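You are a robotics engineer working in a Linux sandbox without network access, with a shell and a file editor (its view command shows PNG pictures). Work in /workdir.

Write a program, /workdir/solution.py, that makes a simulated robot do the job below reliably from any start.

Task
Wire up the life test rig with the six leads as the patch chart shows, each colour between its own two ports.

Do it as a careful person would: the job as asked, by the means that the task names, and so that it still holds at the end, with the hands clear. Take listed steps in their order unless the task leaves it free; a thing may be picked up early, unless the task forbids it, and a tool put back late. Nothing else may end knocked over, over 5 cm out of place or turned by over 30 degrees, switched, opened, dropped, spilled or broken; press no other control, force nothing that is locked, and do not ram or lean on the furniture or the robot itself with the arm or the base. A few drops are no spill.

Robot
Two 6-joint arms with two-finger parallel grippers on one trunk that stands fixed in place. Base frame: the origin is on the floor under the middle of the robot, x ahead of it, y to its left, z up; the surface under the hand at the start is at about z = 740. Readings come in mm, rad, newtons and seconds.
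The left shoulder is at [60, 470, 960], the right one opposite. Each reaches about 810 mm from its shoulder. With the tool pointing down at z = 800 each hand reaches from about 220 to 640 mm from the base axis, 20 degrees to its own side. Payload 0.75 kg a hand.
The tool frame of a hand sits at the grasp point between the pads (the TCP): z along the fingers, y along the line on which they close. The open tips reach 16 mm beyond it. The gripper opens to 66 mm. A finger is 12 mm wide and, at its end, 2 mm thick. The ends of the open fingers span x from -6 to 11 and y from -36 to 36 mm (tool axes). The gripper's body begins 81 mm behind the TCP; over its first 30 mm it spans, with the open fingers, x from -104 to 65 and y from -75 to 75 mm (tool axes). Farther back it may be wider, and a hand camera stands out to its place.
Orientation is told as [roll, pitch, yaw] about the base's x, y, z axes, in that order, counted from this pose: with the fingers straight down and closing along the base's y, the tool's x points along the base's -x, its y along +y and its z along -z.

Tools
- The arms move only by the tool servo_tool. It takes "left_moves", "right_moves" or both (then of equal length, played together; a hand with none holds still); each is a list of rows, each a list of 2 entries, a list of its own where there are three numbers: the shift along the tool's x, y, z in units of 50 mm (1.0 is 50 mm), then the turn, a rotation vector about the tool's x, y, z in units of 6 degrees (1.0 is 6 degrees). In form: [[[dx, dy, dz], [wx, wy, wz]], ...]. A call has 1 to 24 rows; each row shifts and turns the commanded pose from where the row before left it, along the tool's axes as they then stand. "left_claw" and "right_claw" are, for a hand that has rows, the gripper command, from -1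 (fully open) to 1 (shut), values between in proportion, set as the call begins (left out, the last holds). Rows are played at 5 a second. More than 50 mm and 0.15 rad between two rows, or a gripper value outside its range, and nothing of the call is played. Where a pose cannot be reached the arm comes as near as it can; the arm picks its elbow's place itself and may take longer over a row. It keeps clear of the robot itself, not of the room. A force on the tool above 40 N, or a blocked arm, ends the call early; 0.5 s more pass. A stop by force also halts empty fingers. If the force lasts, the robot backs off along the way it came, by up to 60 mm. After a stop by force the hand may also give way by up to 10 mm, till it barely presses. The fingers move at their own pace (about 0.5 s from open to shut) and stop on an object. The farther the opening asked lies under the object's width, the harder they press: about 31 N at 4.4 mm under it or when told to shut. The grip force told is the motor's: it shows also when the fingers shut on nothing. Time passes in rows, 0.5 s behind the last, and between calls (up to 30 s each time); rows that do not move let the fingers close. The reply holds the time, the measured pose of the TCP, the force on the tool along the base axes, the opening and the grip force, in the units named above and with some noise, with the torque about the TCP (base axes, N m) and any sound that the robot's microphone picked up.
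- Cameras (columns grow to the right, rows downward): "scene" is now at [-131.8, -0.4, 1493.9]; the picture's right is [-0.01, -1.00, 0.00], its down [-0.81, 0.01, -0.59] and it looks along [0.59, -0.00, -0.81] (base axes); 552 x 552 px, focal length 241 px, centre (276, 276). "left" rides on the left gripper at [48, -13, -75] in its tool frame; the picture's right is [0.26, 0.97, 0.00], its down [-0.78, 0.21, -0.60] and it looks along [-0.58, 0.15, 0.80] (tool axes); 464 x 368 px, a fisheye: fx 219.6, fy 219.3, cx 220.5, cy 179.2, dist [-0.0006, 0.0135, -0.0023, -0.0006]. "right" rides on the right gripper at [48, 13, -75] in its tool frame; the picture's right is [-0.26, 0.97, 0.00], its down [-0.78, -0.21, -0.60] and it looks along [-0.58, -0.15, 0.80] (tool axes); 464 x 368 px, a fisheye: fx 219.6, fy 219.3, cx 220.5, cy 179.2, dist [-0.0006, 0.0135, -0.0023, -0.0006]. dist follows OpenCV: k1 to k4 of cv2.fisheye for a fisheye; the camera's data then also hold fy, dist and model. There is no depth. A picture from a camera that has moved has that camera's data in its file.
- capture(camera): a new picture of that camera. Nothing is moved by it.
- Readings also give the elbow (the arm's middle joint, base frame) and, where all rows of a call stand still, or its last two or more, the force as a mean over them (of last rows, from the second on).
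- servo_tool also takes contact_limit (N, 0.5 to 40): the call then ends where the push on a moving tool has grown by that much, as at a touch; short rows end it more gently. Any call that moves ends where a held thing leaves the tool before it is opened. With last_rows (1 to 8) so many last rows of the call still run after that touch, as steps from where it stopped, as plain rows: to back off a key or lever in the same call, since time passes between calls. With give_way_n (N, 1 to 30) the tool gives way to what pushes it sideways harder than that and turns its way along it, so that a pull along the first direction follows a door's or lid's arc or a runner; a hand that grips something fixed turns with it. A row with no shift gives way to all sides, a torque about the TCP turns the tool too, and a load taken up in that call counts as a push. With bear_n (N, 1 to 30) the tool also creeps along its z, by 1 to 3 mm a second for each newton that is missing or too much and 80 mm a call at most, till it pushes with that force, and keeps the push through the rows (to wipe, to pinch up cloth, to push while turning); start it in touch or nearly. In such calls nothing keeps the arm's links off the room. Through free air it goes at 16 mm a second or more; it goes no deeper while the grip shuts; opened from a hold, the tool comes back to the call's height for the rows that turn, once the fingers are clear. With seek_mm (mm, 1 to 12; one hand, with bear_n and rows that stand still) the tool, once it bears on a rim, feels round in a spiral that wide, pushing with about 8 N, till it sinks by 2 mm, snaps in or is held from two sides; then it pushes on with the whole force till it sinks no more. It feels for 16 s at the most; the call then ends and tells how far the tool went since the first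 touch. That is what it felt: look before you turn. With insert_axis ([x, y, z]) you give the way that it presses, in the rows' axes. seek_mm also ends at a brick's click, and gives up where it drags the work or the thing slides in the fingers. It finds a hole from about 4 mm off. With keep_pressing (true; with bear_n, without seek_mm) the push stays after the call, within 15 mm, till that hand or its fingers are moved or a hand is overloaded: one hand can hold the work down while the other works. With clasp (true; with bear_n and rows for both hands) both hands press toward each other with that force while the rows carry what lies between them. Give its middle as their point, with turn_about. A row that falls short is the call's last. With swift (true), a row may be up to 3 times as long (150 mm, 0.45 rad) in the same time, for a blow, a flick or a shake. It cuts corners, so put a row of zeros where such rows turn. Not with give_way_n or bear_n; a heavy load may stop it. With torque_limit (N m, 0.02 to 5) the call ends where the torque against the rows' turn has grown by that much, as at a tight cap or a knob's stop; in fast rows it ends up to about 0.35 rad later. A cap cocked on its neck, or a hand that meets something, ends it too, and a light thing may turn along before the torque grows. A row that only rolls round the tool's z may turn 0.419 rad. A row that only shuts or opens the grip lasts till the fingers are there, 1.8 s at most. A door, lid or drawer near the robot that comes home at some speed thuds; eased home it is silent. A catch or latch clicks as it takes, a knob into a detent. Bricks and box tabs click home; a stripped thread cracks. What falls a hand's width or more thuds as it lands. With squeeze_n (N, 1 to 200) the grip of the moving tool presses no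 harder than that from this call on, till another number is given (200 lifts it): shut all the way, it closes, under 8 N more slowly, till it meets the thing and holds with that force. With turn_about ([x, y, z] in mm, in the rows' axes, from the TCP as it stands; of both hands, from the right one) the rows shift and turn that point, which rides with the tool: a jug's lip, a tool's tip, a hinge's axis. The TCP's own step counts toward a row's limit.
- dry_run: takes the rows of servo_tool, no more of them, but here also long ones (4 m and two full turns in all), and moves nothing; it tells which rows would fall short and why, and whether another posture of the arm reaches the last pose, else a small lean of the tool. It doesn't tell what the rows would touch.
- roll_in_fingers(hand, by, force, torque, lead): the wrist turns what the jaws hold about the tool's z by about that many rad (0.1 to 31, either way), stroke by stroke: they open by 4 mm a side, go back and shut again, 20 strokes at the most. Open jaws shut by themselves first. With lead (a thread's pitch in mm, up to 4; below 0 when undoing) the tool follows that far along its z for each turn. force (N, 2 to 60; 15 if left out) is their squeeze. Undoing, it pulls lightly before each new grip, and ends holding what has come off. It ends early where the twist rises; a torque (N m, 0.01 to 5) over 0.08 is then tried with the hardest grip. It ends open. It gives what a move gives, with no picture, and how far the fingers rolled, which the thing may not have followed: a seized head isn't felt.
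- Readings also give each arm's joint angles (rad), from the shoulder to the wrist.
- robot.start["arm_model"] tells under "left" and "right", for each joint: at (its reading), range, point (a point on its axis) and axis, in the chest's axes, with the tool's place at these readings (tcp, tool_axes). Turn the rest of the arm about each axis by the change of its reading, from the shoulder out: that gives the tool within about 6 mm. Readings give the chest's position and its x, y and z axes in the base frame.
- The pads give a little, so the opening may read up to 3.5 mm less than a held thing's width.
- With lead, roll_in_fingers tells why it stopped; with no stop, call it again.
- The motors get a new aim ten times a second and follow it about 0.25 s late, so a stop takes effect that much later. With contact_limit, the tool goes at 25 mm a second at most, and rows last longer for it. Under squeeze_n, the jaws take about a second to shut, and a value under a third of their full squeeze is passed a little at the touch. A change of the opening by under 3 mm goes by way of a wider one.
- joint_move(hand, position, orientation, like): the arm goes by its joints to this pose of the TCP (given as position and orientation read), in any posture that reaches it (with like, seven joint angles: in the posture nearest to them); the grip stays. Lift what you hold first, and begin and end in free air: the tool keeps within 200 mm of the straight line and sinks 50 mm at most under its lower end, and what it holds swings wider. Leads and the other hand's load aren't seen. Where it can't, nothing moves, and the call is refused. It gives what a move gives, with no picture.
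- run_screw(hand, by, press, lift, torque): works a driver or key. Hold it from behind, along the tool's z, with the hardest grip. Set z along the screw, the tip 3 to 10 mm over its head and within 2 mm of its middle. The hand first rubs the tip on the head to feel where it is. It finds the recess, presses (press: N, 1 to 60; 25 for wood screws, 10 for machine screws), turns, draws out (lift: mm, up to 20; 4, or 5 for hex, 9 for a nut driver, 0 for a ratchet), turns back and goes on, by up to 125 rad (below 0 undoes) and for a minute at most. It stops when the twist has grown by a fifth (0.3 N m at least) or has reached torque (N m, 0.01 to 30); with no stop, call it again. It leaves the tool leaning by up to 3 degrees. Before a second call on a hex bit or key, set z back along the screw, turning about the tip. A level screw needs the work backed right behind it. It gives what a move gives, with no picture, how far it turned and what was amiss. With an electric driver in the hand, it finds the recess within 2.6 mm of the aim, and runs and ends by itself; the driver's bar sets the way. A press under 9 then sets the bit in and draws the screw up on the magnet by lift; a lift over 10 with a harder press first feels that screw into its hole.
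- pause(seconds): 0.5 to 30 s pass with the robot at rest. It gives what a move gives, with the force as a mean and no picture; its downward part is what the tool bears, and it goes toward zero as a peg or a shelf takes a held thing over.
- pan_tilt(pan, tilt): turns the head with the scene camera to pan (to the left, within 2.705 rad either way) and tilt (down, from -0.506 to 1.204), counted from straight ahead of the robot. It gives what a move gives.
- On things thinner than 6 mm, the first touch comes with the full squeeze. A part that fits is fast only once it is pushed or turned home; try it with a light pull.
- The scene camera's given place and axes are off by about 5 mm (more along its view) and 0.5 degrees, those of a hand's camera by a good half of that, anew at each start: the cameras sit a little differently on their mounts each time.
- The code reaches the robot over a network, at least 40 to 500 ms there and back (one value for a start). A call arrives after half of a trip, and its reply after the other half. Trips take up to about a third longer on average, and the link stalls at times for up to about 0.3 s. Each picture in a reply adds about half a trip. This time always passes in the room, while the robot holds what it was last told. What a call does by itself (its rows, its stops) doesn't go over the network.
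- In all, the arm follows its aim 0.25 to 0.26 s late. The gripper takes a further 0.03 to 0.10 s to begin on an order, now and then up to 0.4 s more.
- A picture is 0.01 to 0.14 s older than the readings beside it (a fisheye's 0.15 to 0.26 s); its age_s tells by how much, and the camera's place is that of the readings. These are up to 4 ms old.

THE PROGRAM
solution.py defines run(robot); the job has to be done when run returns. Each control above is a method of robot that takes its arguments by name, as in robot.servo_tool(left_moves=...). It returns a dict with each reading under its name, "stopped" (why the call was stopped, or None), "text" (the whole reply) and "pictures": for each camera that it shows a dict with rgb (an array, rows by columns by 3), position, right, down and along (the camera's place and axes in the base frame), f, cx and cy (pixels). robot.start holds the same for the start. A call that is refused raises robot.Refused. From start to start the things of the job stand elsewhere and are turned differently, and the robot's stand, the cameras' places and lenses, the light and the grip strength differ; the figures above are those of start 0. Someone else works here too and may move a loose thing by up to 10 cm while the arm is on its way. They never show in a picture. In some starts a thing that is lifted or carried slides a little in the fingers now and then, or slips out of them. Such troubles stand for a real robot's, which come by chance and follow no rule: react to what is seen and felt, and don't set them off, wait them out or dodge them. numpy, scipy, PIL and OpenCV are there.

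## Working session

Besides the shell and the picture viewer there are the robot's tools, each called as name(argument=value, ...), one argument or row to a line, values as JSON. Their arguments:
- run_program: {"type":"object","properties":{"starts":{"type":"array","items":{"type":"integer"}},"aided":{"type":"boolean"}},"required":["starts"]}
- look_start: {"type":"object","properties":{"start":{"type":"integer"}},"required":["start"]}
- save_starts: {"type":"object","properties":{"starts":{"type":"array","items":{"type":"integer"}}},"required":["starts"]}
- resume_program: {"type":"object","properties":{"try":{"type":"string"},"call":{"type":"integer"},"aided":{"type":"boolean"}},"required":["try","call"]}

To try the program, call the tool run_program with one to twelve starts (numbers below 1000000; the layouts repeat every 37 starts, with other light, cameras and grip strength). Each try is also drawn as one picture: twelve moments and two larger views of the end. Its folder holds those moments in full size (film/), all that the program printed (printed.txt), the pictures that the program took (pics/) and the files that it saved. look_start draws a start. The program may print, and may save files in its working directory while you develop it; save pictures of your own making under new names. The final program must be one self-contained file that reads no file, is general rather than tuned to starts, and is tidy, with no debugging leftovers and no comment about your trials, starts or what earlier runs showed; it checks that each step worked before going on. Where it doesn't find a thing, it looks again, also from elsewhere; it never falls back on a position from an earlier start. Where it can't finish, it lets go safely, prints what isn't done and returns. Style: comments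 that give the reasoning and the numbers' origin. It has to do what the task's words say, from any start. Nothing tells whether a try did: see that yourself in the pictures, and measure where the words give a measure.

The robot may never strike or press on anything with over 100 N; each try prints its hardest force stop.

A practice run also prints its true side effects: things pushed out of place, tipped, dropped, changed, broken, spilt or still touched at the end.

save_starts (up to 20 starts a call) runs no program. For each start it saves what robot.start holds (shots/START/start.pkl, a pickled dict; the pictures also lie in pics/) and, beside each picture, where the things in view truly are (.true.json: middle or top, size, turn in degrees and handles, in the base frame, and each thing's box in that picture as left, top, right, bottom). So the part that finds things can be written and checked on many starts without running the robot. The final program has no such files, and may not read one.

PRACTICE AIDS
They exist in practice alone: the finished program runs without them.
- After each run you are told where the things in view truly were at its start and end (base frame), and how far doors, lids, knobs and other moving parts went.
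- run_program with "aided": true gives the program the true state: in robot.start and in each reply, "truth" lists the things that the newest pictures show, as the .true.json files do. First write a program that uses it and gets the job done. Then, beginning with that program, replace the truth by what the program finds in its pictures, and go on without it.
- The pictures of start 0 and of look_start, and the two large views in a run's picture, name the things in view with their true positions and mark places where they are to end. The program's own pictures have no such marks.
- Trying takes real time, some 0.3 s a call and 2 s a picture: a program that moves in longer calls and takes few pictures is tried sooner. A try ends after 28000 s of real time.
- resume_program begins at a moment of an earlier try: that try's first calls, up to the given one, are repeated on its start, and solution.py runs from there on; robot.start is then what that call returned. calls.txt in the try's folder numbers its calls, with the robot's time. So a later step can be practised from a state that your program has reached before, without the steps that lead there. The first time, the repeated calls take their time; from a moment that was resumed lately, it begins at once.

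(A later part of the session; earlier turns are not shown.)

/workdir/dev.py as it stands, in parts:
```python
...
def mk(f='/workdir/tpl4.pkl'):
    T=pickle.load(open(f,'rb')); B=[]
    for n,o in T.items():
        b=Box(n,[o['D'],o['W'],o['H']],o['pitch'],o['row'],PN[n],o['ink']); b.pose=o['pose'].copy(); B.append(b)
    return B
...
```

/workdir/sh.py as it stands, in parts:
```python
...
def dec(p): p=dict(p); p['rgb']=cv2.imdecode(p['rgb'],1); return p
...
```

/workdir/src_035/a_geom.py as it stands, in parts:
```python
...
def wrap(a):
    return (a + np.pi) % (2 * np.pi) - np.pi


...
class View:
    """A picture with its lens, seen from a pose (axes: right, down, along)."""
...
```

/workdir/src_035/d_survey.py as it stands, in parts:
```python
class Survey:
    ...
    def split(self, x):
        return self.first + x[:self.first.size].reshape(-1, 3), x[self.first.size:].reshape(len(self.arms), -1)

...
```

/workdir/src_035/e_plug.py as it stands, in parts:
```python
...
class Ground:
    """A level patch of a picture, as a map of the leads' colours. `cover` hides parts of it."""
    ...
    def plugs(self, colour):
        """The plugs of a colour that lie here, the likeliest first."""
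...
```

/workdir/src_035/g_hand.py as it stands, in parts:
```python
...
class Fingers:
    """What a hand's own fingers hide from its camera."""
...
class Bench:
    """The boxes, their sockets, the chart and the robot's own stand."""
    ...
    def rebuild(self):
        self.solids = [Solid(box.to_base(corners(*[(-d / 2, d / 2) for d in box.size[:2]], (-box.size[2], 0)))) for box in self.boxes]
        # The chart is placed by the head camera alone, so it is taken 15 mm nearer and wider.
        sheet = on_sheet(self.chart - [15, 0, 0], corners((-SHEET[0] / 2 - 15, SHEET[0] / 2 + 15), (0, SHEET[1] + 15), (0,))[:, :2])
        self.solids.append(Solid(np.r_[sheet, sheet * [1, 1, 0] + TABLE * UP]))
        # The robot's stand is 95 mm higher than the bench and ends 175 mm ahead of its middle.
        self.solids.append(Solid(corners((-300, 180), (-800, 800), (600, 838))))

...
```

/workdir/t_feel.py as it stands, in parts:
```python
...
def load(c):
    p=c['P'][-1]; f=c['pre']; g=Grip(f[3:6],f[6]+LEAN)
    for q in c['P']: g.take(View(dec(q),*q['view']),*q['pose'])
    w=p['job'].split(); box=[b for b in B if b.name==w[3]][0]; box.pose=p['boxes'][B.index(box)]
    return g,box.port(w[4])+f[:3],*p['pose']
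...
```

```bash
cd /workdir && cat > t_det.py <<'E'
from dev import *
from sh import dec
import sys
D=pickle.load(open('det.pkl','rb')); B=mk(); be=Bench(B)
def ground(e):
    p=dec(e['p']); V=View(p,*p['view'])
    for b,q in zip(B,p['boxes']): b.pose=q
    be.chart=p['chart']; be.rebuild()
    class A: sign=1 if p['cam']=='right' else -1; pose=lambda:p['pose']; reading=lambda n:p['state'][p['cam']+'_opening']
    return Ground(V,np.r_[e['centre'],746],(22,22) if e['kind']=='hover' else (85,85),be.solids+[Fingers(A)])
def one(i):
    e=D[i]; G=ground(e); f=G.plugs(e['colour']); res=[]
    for t in e['T']:
        c=np.array(t['centre'])
        if np.abs(c[:2]-e['centre']).max()>(15 if e['kind']=='hover' else 45): continue
        q=min(f,key=lambda q:norm((q.place-c)[:2]),default=None)
        if q is None or norm((q.place-c)[:2])>16: res.append((0,0,0)); continue
        res.append((q.score,np.degrees(wrap(q.angle-rad(t['yaw']-90))),norm((q.place-c)[:2])))
    false=[q.score for q in f if all(norm((q.place-t['centre'])[:2])>16 for t in e['T'])] if e['T'] else []
    return i,res,max(false,default=0)
if __name__=='__main__':
    from multiprocessing import Pool
    cols=sys.argv[1].split(','); idx=[i for i,e in enumerate(D) if e['colour'] in cols or cols==['all']]
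    R=Pool(2).map(one,idx,8)
    for c in sorted({D[i]['colour'] for i in idx}):
        for kind in ('inspect','hover'):
            X=[(D[i]['run']+':%d'%D[i]['k'],*r) for i,res,_ in R if D[i]['colour']==c and D[i]['kind']==kind for r in res]
            s=np.array([x[1] for x in X]); a=np.abs([x[2] for x in X]); F=sorted([(round(f,2),D[i]['run']+':%d'%D[i]['k']) for i,_,f in R if D[i]['colour']==c and D[i]['kind']==kind])[::-1]
            print(c,kind,len(X),'score pct',np.percentile(s,[2,10,50]),'low',(s<0.6).sum(),'rev',((a>150)&(s>0.5)).sum(),'angle pct',np.percentile(a[(a<30)&(s>0.5)],[50,90,98]),'false',F[:3])
            if len(sys.argv)>2: print('    ',[(x[0],round(x[1],2),round(x[2])) for x in X if x[1]<0.62 or abs(x[2])>150][:40])
E
time python t_det.py white,black v
```

```text
black inspect 183 score pct [0.   0.85 0.91] low 6 rev 56 angle pct [1.07 3.43 7.97] false [(0.77, '032_49:16'), (0.72, '035_59:17'), (0.71, '032_54:17')]
     [('032_49:32', 0.88, 179), ('032_52:33', 0.82, 178), ('032_52:36', 0.86, 179), ('032_52:39', 0.91, -180), ('032_52:42', 0.8, 175), ('032_52:45', 0.86, 177), ('032_52:48', 0.92, 180), ('032_52:51', 0.86, 178), ('032_52:54', 0.86, -179), ('032_52:166', 0.87, 179), ('032_52:169', 0.93, 179), ('032_52:172', 0.91, 179), ('032_52:175', 0.9, -179), ('032_52:178', 0.92, 179), ('032_52:181', 0.9, 180), ('032_52:184', 0.94, 179), ('032_52:187', 0.9, -180), ('032_52:190', 0.89, -176), ('032_53:33', 0.89, -176), ('032_55:25', 0.77, 178), ('032_55:28', 0.95, 179), ('032_55:31', 0.95, 180), ('032_55:34', 0.94, 178), ('032_55:37', 0.94, 179), ('032_55:40', 0.91, -179), ('032_55:43', 0.95, 179), ('032_56:30', 0.9, -178), ('032_56:33', 0.94, -180), ('032_77:36', 0.92, 179), ('032_77:39', 0.93, -179), ('032_77:42', 0.94, -178), ('032_81:22', 0.88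, 178), ('032_81:28', 0.87, 180), ('032_85:31', 0.9, 178), ('032_85:34', 0.92, 177), ('035_118:32', 0.94, 178), ('035_122:29', 0.94, 178), ('035_122:32', 0.94, 178), ('035_151:32', 0.9, -180), ('035_60:32', 0.88, -179)]
black hover 149 score pct [0.83 0.86 0.91] low 0 rev 64 angle pct [1.13 3.13 8.46] false [(0, '035_92:23'), (0, '035_92:18'), (0, '035_92:177')]
     [('032_49:30', 0.84, 180), ('032_49:33', 0.87, 177), ('032_52:31', 0.91, -180), ('032_52:34', 0.9, 178), ('032_52:37', 0.89, 177), ('032_52:40', 0.93, 179), ('032_52:43', 0.86, 176), ('032_52:46', 0.87, 177), ('032_52:49', 0.93, 179), ('032_52:52', 0.9, 178), ('032_52:55', 0.89, -180), ('032_52:167', 0.93, 179), ('032_52:170', 0.94, 178), ('032_52:173', 0.91, 178), ('032_52:176', 0.86, 178), ('032_52:179', 0.92, 179), ('032_52:182', 0.9, 179), ('032_52:185', 0.91, 179), ('032_52:188', 0.9, -180), ('032_52:191', 0.82, -177), ('032_53:31', 0.9, -175), ('032_53:34', 0.91, -176), ('032_55:26', 0.83, -179), ('032_55:29', 0.96, 178), ('032_55:32', 0.95, 179), ('032_55:35', 0.95, 178), ('032_55:38', 0.95, 179), ('032_55:41', 0.91, -179), ('032_55:44', 0.93, 178), ('032_56:31', 0.81, -178), ('032_56:34', 0.95, -180), ('032_77:37', 0.89, -180), ('032_77:40', 0.92, -179), ('032_77:43', 0.9, -178), ('032_81:23', 0.91, 178), ('032_81:29', 0.89, 179), ('032_85:32', 0.92, 180), ('032_85:35', 0.88, 177), ('035_118:33', 0.92, 178), ('035_122:30', 0.9, 178)]
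white inspect 44 score pct [0.35 0.7  0.96] low 2 rev 9 angle pct [ 1.58  7.14 12.03] false [(0.92, '035_92:65'), (0.92, '035_92:54'), (0.91, '035_92:62')]
     [('032_77:54', 0.4, 1), ('032_77:56', 0, 0), ('032_77:70', 0.67, -163), ('032_81:54', 0.95, 158), ('035_118:45', 0.97, 157), ('035_151:176', 0.86, 179), ('035_151:179', 0.96, 179), ('035_151:184', 0.97, 180), ('035_74:34', 0.94, -179), ('035_89:68', 0.96, 180), ('035_89:71', 0.92, -178)]
white hover 54 score pct [0.59 0.68 0.89] low 2 rev 31 angle pct [ 1.13  3.99 13.44] false [(0.97, '032_52:59'), (0.9, '035_92:51'), (0.79, '035_92:63')]
     [('032_52:67', 0.93, -178), ('032_77:50', 0.6, 2), ('032_77:71', 0.54, -162), ('032_81:55', 0.95, 158), ('035_118:46', 0.97, 157), ('035_151:168', 0.62, 5), ('035_151:177', 0.92, 178), ('035_151:180', 0.93, 179), ('035_151:185', 0.86, 180), ('035_151:188', 0.91, -178), ('035_151:191', 0.83, -178), ('035_74:35', 0.91, -178), ('035_89:69', 0.94, 180), ('035_89:72', 0.89, -178), ('035_92:42', 0.69, 170), ('035_92:44', 0.7, 170), ('035_92:46', 0.59, 169), ('035_92:55', 0.78, 173), ('035_92:57', 0.71, 170), ('035_92:59', 0.68, 170), ('035_92:66', 0.79, 174), ('035_92:68', 0.79, 173), ('035_92:70', 0.82, 175), ('035_92:194', 0.78, -178), ('035_92:197', 0.75, 180), ('035_92:200', 0.78, -178), ('035_92:203', 0.77, 180), ('035_92:206', 0.79, -177), ('035_92:210', 0.67, 175), ('035_92:213', 0.73, 178), ('035_92:216', 0.78, -178), ('035_92:219', 0.71, 177), ('035_92:222', 0.76, 179)]
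real	2m14.863s
user	4m7.263s
sys	0m12.111s
```

```bash
cd /workdir && wc -l src/*.py && cat dev.py && cat src/a_geom.py src/b_arm.py
```

```text
   148 src/a_geom.py
   221 src/b_arm.py
   184 src/c_box.py
    40 src/d_survey.py
   127 src/e_plug.py
    97 src/f_chart.py
   150 src/g_hand.py
    68 src/h_held.py
   201 src/i_cell.py
   314 src/j_insert.py
   506 src/k_job.py
  2056 total
import sys,time,pickle,glob,os,traceback
INK_SCALE=4
for f in sorted(glob.glob('/workdir/src/*.py')):
    exec(compile(open(f).read(),f,'exec'))
np.set_printoptions(precision=2,suppress=True,linewidth=250)
PN={'sample':['EARTH','FEED','A','B','C'],'battery':['EARTH','POS','NEG'],'counter':['COM','1','2','3']}
def mk(f='/workdir/tpl4.pkl'):
    T=pickle.load(open(f,'rb')); B=[]
    for n,o in T.items():
        b=Box(n,[o['D'],o['W'],o['H']],o['pitch'],o['row'],PN[n],o['ink']); b.pose=o['pose'].copy(); B.append(b)
    return B
def fmt(a):
    if isinstance(a,np.ndarray): return '('+' '.join(('%.0f' if abs(x)>=50 else '%.1f' if abs(x)>=3 else '%.2f')%x for x in a.ravel())+')'
    if isinstance(a,(list,tuple)): return '['+' '.join(map(fmt,a))+']'
    if isinstance(a,(float,np.floating)): return '%.2f'%a
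    return str(a)
class Cap(BaseException): pass
L=None
def note(*a):
    if L is None: return
    if a[0]=='plan': L.now=a[1]
    if a[0]=='==': L.keep()
    L.say(*a)
def tag(t,grip=None):
    if L is not None: L.tag,L.grip=t,grip
class DevLink(Link):
    def __init__(s,robot,cap=1e9):
        super().__init__(robot); s.n=0; s.k=0; s.tag=''; s.grip=None; s.now=''; s.f=open('log.txt','w'); s.pf=open('pics.pkl','wb'); s.cell=None; s.cap=cap
    def say(s,*a): print(*map(fmt,a),file=s.f,flush=True)
    def keep(s):
        c=s.cell
        st=dict(arms=[(a.error,a.lead,a.aim,a.shoulder) for a in c.arms],boxes=[b.pose for b in c.bench.boxes],chart=c.bench.chart,
                sockets=[(x.colour,x.filled) for x in c.bench.sockets],shift=c.head_shift,front=c.front,parked=[a in c.parked for a in c.arms])
        pickle.dump(st,open(f'state{s.n}.pkl','wb'))
    def call(s,name,**k):
        if s.readings['clock']>s.cap: raise Cap()
        r=super().call(name,**k); s.n+=1
        if 'left_position' in r:
            ex=[l[:150] for l in r['text'].split('\n') if l.startswith('heard') or 'out of reach' in l]
            if 'squeeze_n' in k: ex+=[r['left_grasp_force'],r['right_grasp_force']]
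            for h in('left','right'):
                if h+'_moves' in k or k.get('hand')==h:
                    s.say(f"    #{s.n} [{r['clock']}] {h[0]} n={len(k.get(h+'_moves',[]))}",np.array(r[h+'_position']),'F',np.array(r[h+'_ft_force']).round(),'op',r[h+'_opening'],('STOP '+r['stopped'][:110]) if r['stopped'] else '',ex or '')
        if name=='capture':
            p=dict(r['pictures'][k['camera']]); p['tag']=s.tag; p['cam']=k['camera']; p['truth']=r.get('truth'); p['state']={a:b for a,b in s.readings.items() if a not in('pictures','truth','text','arm_model')}
            c=s.cell; p['extra']=None
            if c:
                p['boxes']=[b.pose.copy() for b in c.bench.boxes]; p['chart']=c.bench.chart; p['filled']=[x.filled for x in c.bench.sockets]; p['job']=s.now
                if k['camera']=='scene': v=View(p).moved(c.head_shift)
                else:
                    a=c.arms[k['camera']=='right']; v=a.view(p); p['pose']=a.pose()
                    if s.grip: p['extra']=((s.now or 'red').split()[0],*a.pose(),s.grip.tip.copy(),s.grip.lean)
                p['view']=(v.position,v.axes)
            p['rgb']=cv2.imencode('.png',p['rgb'])[1]; pickle.dump(p,s.pf); s.pf.flush()
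            s.say(f'    #{s.n} pic',s.k,k['camera'],s.tag); s.k+=1; s.tag=''; s.grip=None
        return r
def restore(cell,state):
    st=pickle.load(open(state,'rb'))
    for a,x,p in zip(cell.arms,st['arms'],st['parked']):
        a.error,a.lead,a.aim,a.shoulder=x
        if p: cell.parked.add(a)
    for b,x in zip(cell.bench.boxes,st['boxes']): b.pose=x
    for b,x in zip(cell.bench.sockets,st['sockets']):
        b.colour,b.filled=x[:2]
    cell.bench.chart,cell.head_shift,cell.front=st['chart'],st['shift'],st['front']; cell.bench.rebuild()
def go(robot,cap=1e9,state=None,todo=None):
    global L
    L=link=DevLink(robot,cap); t=time.process_time()
    if 'arm_model' not in link.readings: link.readings=dict(link.readings,arm_model=pickle.load(open('/workdir/shots/0/start.pkl','rb'))['arm_model'])
    cell=link.cell=Cell(link,mk())
    try:
        if state: restore(cell,state)
        else: cell.prepare()
        (todo or Job.work)(Job(cell))
    except Cap: link.say('CAP')
    except BaseException: link.say('CRASH',traceback.format_exc())
    n=sum(x.filled for x in cell.bench.sockets)
    link.say('END',n,'t',link.readings['clock'],'cpu',time.process_time()-t)
    print('filled',n)
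import base64
import contextlib
import functools
import itertools

import cv2
import numpy as np
from scipy import ndimage
from scipy.optimize import least_squares, linear_sum_assignment, minimize
from scipy.spatial import ConvexHull
from scipy.spatial.transform import Rotation

# ---------------------------------------------------------------------------
# Geometry. Lengths are in mm and angles in rad, in the base frame.
# ---------------------------------------------------------------------------
rad = np.radians
norm = np.linalg.norm
UP = np.array([0.0, 0.0, 1.0])
TABLE = 740.0  # height of the bench top


def rot_x(a):
    return np.array([[1, 0, 0], [0, np.cos(a), -np.sin(a)], [0, np.sin(a), np.cos(a)]])


def rot_y(a):
    return np.array([[np.cos(a), 0, np.sin(a)], [0, 1, 0], [-np.sin(a), 0, np.cos(a)]])


def rot_z(a):
    return np.array([[np.cos(a), -np.sin(a), 0], [np.sin(a), np.cos(a), 0], [0, 0, 1]])


def rot_of(vector):
    return cv2.Rodrigues(np.array(vector, float))[0]


def vector_of(rotation):
    return Rotation.from_matrix(rotation).as_rotvec()


def wrap(a):
    return (a + np.pi) % (2 * np.pi) - np.pi


def unit(v):
    return v / (norm(v, axis=-1, keepdims=True) + 1e-12)


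def heading(a):
    return np.stack([np.cos(a), np.sin(a), np.zeros_like(a, float)], -1)


def bearing(v):
    return np.arctan2(v[..., 1], v[..., 0])


def tool_axes(yaw, pitch=0.0, roll=0.0):
    """The tool's axes, as columns, for an orientation as the robot tells it."""
    return rot_z(yaw) @ rot_y(pitch) @ rot_x(roll) @ np.diag([-1.0, 1.0, -1.0])


class View:
    """A picture with its lens, seen from a pose (axes: right, down, along)."""

    def __init__(self, picture, position=None, axes=None):
        self.picture = picture
        self.rgb = picture["rgb"]
        if position is None:
            position = picture["position"]
            u, _, vt = np.linalg.svd(np.array([picture[k] for k in ("right", "down", "along")]).T)
            axes = u @ vt
        self.position, self.axes = np.array(position, float), axes
        self.focal = np.array([picture["f"], picture.get("fy", picture["f"])])
        self.centre = np.array([picture["cx"], picture["cy"]])
        self.dist = picture["dist"] if picture.get("model") == "fisheye" else None

    def moved(self, change):
        """The same picture from a pose shifted by change[:3] and turned by change[3:]."""
        return View(self.picture, self.position + change[:3], rot_of(change[3:]) @ self.axes)

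    def stretch(self, angle):
        a, k = angle * angle, self.dist
        return 1 + a * (k[0] + a * (k[1] + a * (k[2] + a * k[3])))

    def pixels(self, points):
        v = (np.asarray(points, float) - self.position) @ self.axes
        if self.dist is None:
            return self.centre + self.focal * v[..., :2] / np.maximum(v[..., 2:], 1e-3)
        r = np.hypot(v[..., :1], v[..., 1:2]) + 1e-9
        angle = np.minimum(np.arctan2(r, v[..., 2:]), 1.7)
        return self.centre + self.focal * v[..., :2] * (angle * self.stretch(angle) / r)

    def rays(self, pixels):
        p = (np.asarray(pixels, float) - self.centre) / self.focal
        if self.dist is None:
            return unit(np.concatenate([p, np.ones_like(p[..., :1])], -1)) @ self.axes.T
        r = np.hypot(p[..., :1], p[..., 1:]) + 1e-9
        angle = r
        for _ in range(4):
            angle = r / self.stretch(angle)
        return np.concatenate([p * np.sin(angle) / r, np.cos(angle)], -1) @ self.axes.T

    def on_level(self, pixels, z):
        """Where the pixels' rays meet the level plane at height z."""
        d = self.rays(pixels)
        return self.position + d * (z - self.position[2]) / np.minimum(d[..., 2:], -1e-3)

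    def shows(self, pixels, margin=0):
        """Which pixels lie in the picture; a fisheye's image circle ends 1.1 rad off its axis."""
        size = np.array(self.rgb.shape[1::-1])
        ok = np.all((pixels >= margin) & (pixels <= size - 1 - margin), -1)
        if self.dist is not None:
            ok &= norm(pixels - self.centre, axis=-1) < 1.1 * self.focal[0] - margin
        return ok

    def sample(self, image, points):
        """Values of an image at a two-dimensional array of points in space."""
        uv = self.pixels(points).astype(np.float32)
        return cv2.remap(image, uv, None, cv2.INTER_LINEAR, borderMode=cv2.BORDER_REPLICATE)

    def grey(self):
        return self.rgb.astype(np.float32).mean(2)


class Solid:
    """A convex thing, given by its corners."""

    def __init__(self, corners):
        self.planes = np.unique(ConvexHull(corners).equations.round(6), axis=0)

    def heights(self, points):
        return np.asarray(points) @ self.planes[:, :3].T + self.planes[:, 3]

    def gap(self, points):
        """How far points lie outside, at least."""
        return functools.reduce(np.maximum, (points @ plane[:3] + plane[3] for plane in self.planes))

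    def hides(self, eye, points, margin=0.0):
        start, end = self.heights(eye) - margin, self.heights(points) - margin
        crossing = start / np.where(np.abs(start - end) < 1e-9, 1e-9, start - end)
        enters = np.where(start > 0, np.where(end > 0, 2, crossing), 0).max(-1)
        leaves = np.where((start <= 0) & (end > 0), crossing, 1).min(-1)
        return enters < leaves


def corners(xs, ys, zs):
    return np.array(list(itertools.product(xs, ys, zs)), float)
# ---------------------------------------------------------------------------
# The arms: turn, shoulder, elbow, then a roll-pitch-roll wrist. Link lengths
# and ranges are those of robot.start["arm_model"].
# ---------------------------------------------------------------------------
UPPER_ARM, FOREARM, HAND = 305.9, 300.0, 199.7
CRANK = np.arctan2(60, 300)  # the elbow sits 60 mm off the upper arm's line
# The elbow is straight at 0.2 rad; near there its friction reads as a force that stops the arm.
LOWEST = np.array([-3.0, -1.75, 0.55, -2.9, 0.27, -3.02])
HIGHEST = np.array([3.0, 1.17, 3.05, 2.9, 2.16, 3.02])
# What a plan keeps clear of those limits, so that a closer look may still shift a pose by 15 mm.
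SPARE = np.array([0.1, 0.06, 0.18, 0.1, 0.07, 0.12])
# How far a joint's aim runs ahead of it when it turns backward and forward (friction and sag).
LEAD = np.array([[-3, -45, -10, -6, -6, -6], [3, -3, 2, 6, 6, 6]]) / 1000
STIFFNESS = np.array([130, 190, 400, 100, 130, 50.0])  # N m per rad, from how far pushed joints give
# Spread of what the readings get wrong: six joint zeros, the shoulder's place, and the camera's
# place and turn on its mount.
ARM_SPREAD = np.r_[0.01, 0.02, 0.03, 0.08, 0.05, 0.05, [3.0] * 3, [3.0] * 3, [0.007] * 3]


def chain(q):
    """The TCP (from the shoulder), the tool's axes, and each joint's place and axis."""
    turn = rot_z(q[0])
    elbow = turn @ rot_y(q[1] + CRANK)[:, 2] * UPPER_ARM
    fore = turn @ rot_y(q[1] + q[2])
    wrist = elbow + fore[:, 2] * FOREARM
    rolled = fore @ rot_z(q[3])
    axes = rolled @ rot_y(q[4]) @ rot_z(q[5])
    places = np.array([np.zeros(3), np.zeros(3), elbow, wrist, wrist, wrist])
    spins = np.array([UP, turn[:, 1], turn[:, 1], fore[:, 2], rolled[:, 1], axes[:, 2]])
    return wrist + axes[:, 2] * HAND, axes, places, spins


def posture(tcp, axes):
    """Joint angles for one or many tool poses (from the shoulder), wrist bent forward; NaN if out of reach."""
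    wrist = tcp - axes[..., 2] * HAND
    r = norm(wrist, axis=-1)
    r = np.where((r > 60) & (r < UPPER_ARM + FOREARM - 1), r, np.nan)
    lift = np.arccos((UPPER_ARM ** 2 + r * r - FOREARM ** 2) / (2 * UPPER_ARM * r))
    bend = np.arccos((r * r - UPPER_ARM ** 2 - FOREARM ** 2) / (2 * UPPER_ARM * FOREARM))
    turn, shoulder, elbow = bearing(wrist), np.arccos(wrist[..., 2] / r) - lift - CRANK, bend + CRANK
    pitch = (shoulder + elbow)[..., None]
    side, fore = heading(turn + np.pi / 2), np.sin(pitch) * heading(turn) + np.cos(pitch) * UP
    m = np.stack([np.cross(side, fore), side, fore], -2) @ axes
    return np.stack([turn, shoulder, elbow, bearing(m[..., 2]), np.arccos(np.clip(m[..., 2, 2], -1, 1)),
                     np.arctan2(m[..., 2, 1], -m[..., 2, 0])], -1)


class Trouble(Exception):
    """A step did not work out; the job goes on from a fresh look."""


class Link:
    """The robot, with its newest readings and a count of the snaps that it has heard."""

    def __init__(self, robot):
        self.robot, self.readings, self.snaps = robot, robot.start, 0

    def call(self, name, **arguments):
        try:
            reply = getattr(self.robot, name)(**arguments)
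        except self.robot.Refused as refusal:
            raise Trouble(f"the robot refused {name}: {refusal}") from None
        if "left_position" in reply:
            self.readings = reply
        self.snaps += any(line.startswith("heard") and "snap" in line for line in reply.get("text", "").splitlines())
        return reply

    def capture(self, camera):
        return self.call("capture", camera=camera)["pictures"][camera]


class Arm:
    """One arm. Joint angles are as read; poses are true ones, corrected by `error`."""

    def __init__(self, link, side):
        self.link, self.side = link, side
        self.sign = 1 if side == "right" else -1
        self.shoulder = np.add(link.readings["chest position"], link.readings["arm_model"][side]["point"][1])
        self.error = np.zeros(len(ARM_SPREAD))
        self.lead = LEAD.copy()
        self.update()
        self.aim = self.q.copy()
        self.adrift = False  # whether the robot's commanded pose may differ from `aim`

    def reading(self, name):
        return self.link.readings[f"{self.side}_{name}"]

    def update(self):
        """Take the joint angles from the readings, sharpened by the steadier reading of the pose."""
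        j = self.reading("joint angles")
        q = np.array([self.sign * j[0], j[1], j[3], self.sign * j[4], j[5], self.sign * j[6]])
        roll, pitch, yaw = self.reading("orientation")
        tcp, axes, places, spins = chain(q)
        jac = np.c_[np.cross(spins, tcp - places), HAND * spins].T
        miss = np.r_[self.reading("position") - self.shoulder - tcp, HAND * vector_of(tool_axes(yaw, pitch, roll) @ axes.T)]
        self.q = q + np.linalg.solve(jac.T @ jac + 50 ** 2 * np.eye(6), jac.T @ miss)

    def pose(self, q=None, error=None):
        error = self.error if error is None else error
        tcp, axes = chain((self.q if q is None else q) + error[:6])[:2]
        return self.shoulder + error[6:9] + tcp, axes

    def point(self, local, q=None):
        tcp, axes = self.pose(q)
        return tcp + np.asarray(local) @ axes.T

    def view(self, picture, q=None, error=None):
        """A picture of this hand's camera, from where the camera truly was."""
        q, error = self.q if q is None else q, self.error if error is None else error
        told, (told_tcp, told_axes), (tcp, axes) = View(picture), chain(q)[:2], self.pose(q, error)
        mount = (told.position - self.shoulder - told_tcp) @ told_axes + error[9:12]
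        return View(picture, tcp + axes @ mount, axes @ rot_of(error[12:]) @ told_axes.T @ told.axes)

    def look(self):
        # A picture can be 0.26 s older than the readings, so the arm must have come to rest.
        self.play([self.aim])
        return self.view(self.link.capture(self.side))

    def joints_for(self, tcp, axes, spare=SPARE):
        """Joint angles for one or many tool poses, and whether the arm reaches them."""
        q = posture(tcp - self.shoulder - self.error[6:9], axes) - self.error[:6]
        return q, np.all((q > LOWEST + spare) & (q < HIGHEST - spare), -1)

    def bring(self, q, local, place, along=None, toward=None, ease=(1, 1, 1, 0, 0, 0)):
        """Change q little, so that a point of the tool gets to a place, and its line `along` points
        `toward`. `ease` tells how freely each joint may take part. Near the stretched wrist, where
        the plugs go in, this stays tame while a full pose would spin the forearm."""
        q, ease = np.array(q, float), np.array(ease, float)
        for _ in range(12):
            tcp, axes, places, spins = chain(q + self.error[:6])
            point = tcp + axes @ local
            jac, miss = np.cross(spins, point - places).T, place - self.shoulder - self.error[6:9] - point
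            if along is not None:
                jac = np.r_[jac, 100 * np.cross(spins, axes @ along).T]
                miss = np.r_[miss, 100 * (toward - axes @ along)]
            jac = jac * ease
            step = ease * np.linalg.solve(jac.T @ jac + 9 * np.eye(6), jac.T @ miss)
            q += step * min(1, 0.3 / (np.abs(step).max() + 1e-9))
            if np.abs(step).max() < 1e-4:
                break
        return q

    def passing(self, q, place):
        """Joint angles like q with the TCP at a place, the wrist straightened as far as that needs; or None."""
        for bend in np.linspace(q[4], 0.4, 5):
            there = self.bring(np.r_[q[:4], bend, q[5]], np.zeros(3), place)
            if np.all((there > LOWEST) & (there < HIGHEST)) and norm(self.pose(there)[0] - place) < 5:
                return there
        return None

    def way(self, start, goal, step=30.0):
        """Joint angles from start to goal: the wrist turns evenly while the TCP goes straight."""
        a, b = self.pose(start)[0], self.pose(goal)[0]
        count = int(max(norm(b - a) / step, norm(goal - start) / 0.14)) + 1
        while True:
            way = [self.bring(start + (goal - start) * t, np.zeros(3), a + (b - a) * t) for t in np.arange(1, count) / count]
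            way = [q if q[2] > LOWEST[2] - 0.1 else start + (goal - start) * (i + 1) / count for i, q in enumerate(way)]
            if self.strain([start] + way + [goal]) < 1:
                return way + [goal]
            count += 1 + count // 5

    @staticmethod
    def rows(way):
        poses = [chain(q)[:2] for q in way]
        return [[list((p1 - p0) @ r0 / 50), list(vector_of(r0.T @ r1) / rad(6))]
                for (p0, r0), (p1, r1) in zip(poses, poses[1:])]

    def strain(self, way):
        """The longest row of a way, as a share of what is safe: 1 unit (50 mm) and 1.43 units (0.15 rad) are allowed."""
        return np.max(norm(self.rows(way), axis=2) / [0.95, 1.35])

    def play(self, way, opening=None, **options):
        """Aim at these joint angles in turn. Gives why the arm was stopped, or None."""
        allowed = 3 if options.get("swift") else 1
        way = [q for a, b in zip([self.aim, *way], way) for q in np.linspace(a, b, 2 + int((self.strain([a, b]) / allowed) ** 1.3))[1:]]
        if opening is not None:
            options[self.side + "_claw"] = 1 - opening / 33
        for first in range(0, len(way), 24):
            part = list(way[first:first + 24])
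            reply = self.link.call("servo_tool", **{self.side + "_moves": self.rows([self.aim] + part)}, **options)
            self.update()
            self.aim = np.array(self.q if reply["stopped"] else part[-1])
            self.adrift |= "out of reach" in reply["text"]
            if reply["stopped"]:
                return reply["stopped"]
        return None

    def jump(self, q):
        """Go by the robot's own joint_move. Rows count from the commanded pose, which the robot
        does not tell; after this move it is known."""
        tcp, axes = chain(q)[:2]
        yaw, pitch, roll = Rotation.from_matrix(axes @ tool_axes(0)).as_euler("ZYX")
        stopped = self.link.call("joint_move", hand=self.side, position=list(self.shoulder + tcp), orientation=[roll, pitch, yaw],
                                 like=[self.sign * q[0], q[1], 0.0, q[2], self.sign * q[3], q[4], self.sign * q[5]])["stopped"]
        self.update()
        self.aim, self.adrift = np.array(self.q if stopped else q), False

    def move(self, *goals, step=30.0, **options):
        """Go through these joint angles; at the last, each joint is aimed beyond its goal by what
        friction holds back. Gives why the arm was stopped, or None."""
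        change = goals[-1] - ([self.q] + list(goals))[-2]
        side, joints = (change > 0).astype(int), np.arange(6)
        moving = (np.abs(change) > 0.0006) | (len(goals) > 1)
        aims = [self.aim] + [q + self.lead.mean(0) for q in goals[:-1]] + [np.where(moving, goals[-1] + self.lead[side, joints], self.aim)]
        stopped = self.play([q for a, b in zip(aims, aims[1:]) for q in self.way(a, b, step)], **options)
        if not stopped:
            moving &= np.abs(change) > 0.01 * (len(goals) > 1)
            seen = np.clip(self.aim - self.q, LEAD[side, joints] - 0.015, LEAD[side, joints] + 0.015)
            self.lead[side[moving], joints[moving]] = seen[moving]
        return stopped

    def pushing(self, q, local, force):
        """The aim at which the arm, standing at q, puts this force (N) on a point of the tool."""
        tcp, axes, places, spins = chain(q)
        return q + np.cross(spins, tcp + axes @ local - places) @ force / 1000 / STIFFNESS

    def rest(self):
        """Aim where the arm stands, so that it stops pressing on what it touches."""
        self.lead = LEAD.copy()
        reach = norm(chain(self.q)[0][:2])
        return self.q + [0, -0.02 * reach / 650, -0.004, 0, 0, 0]
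```

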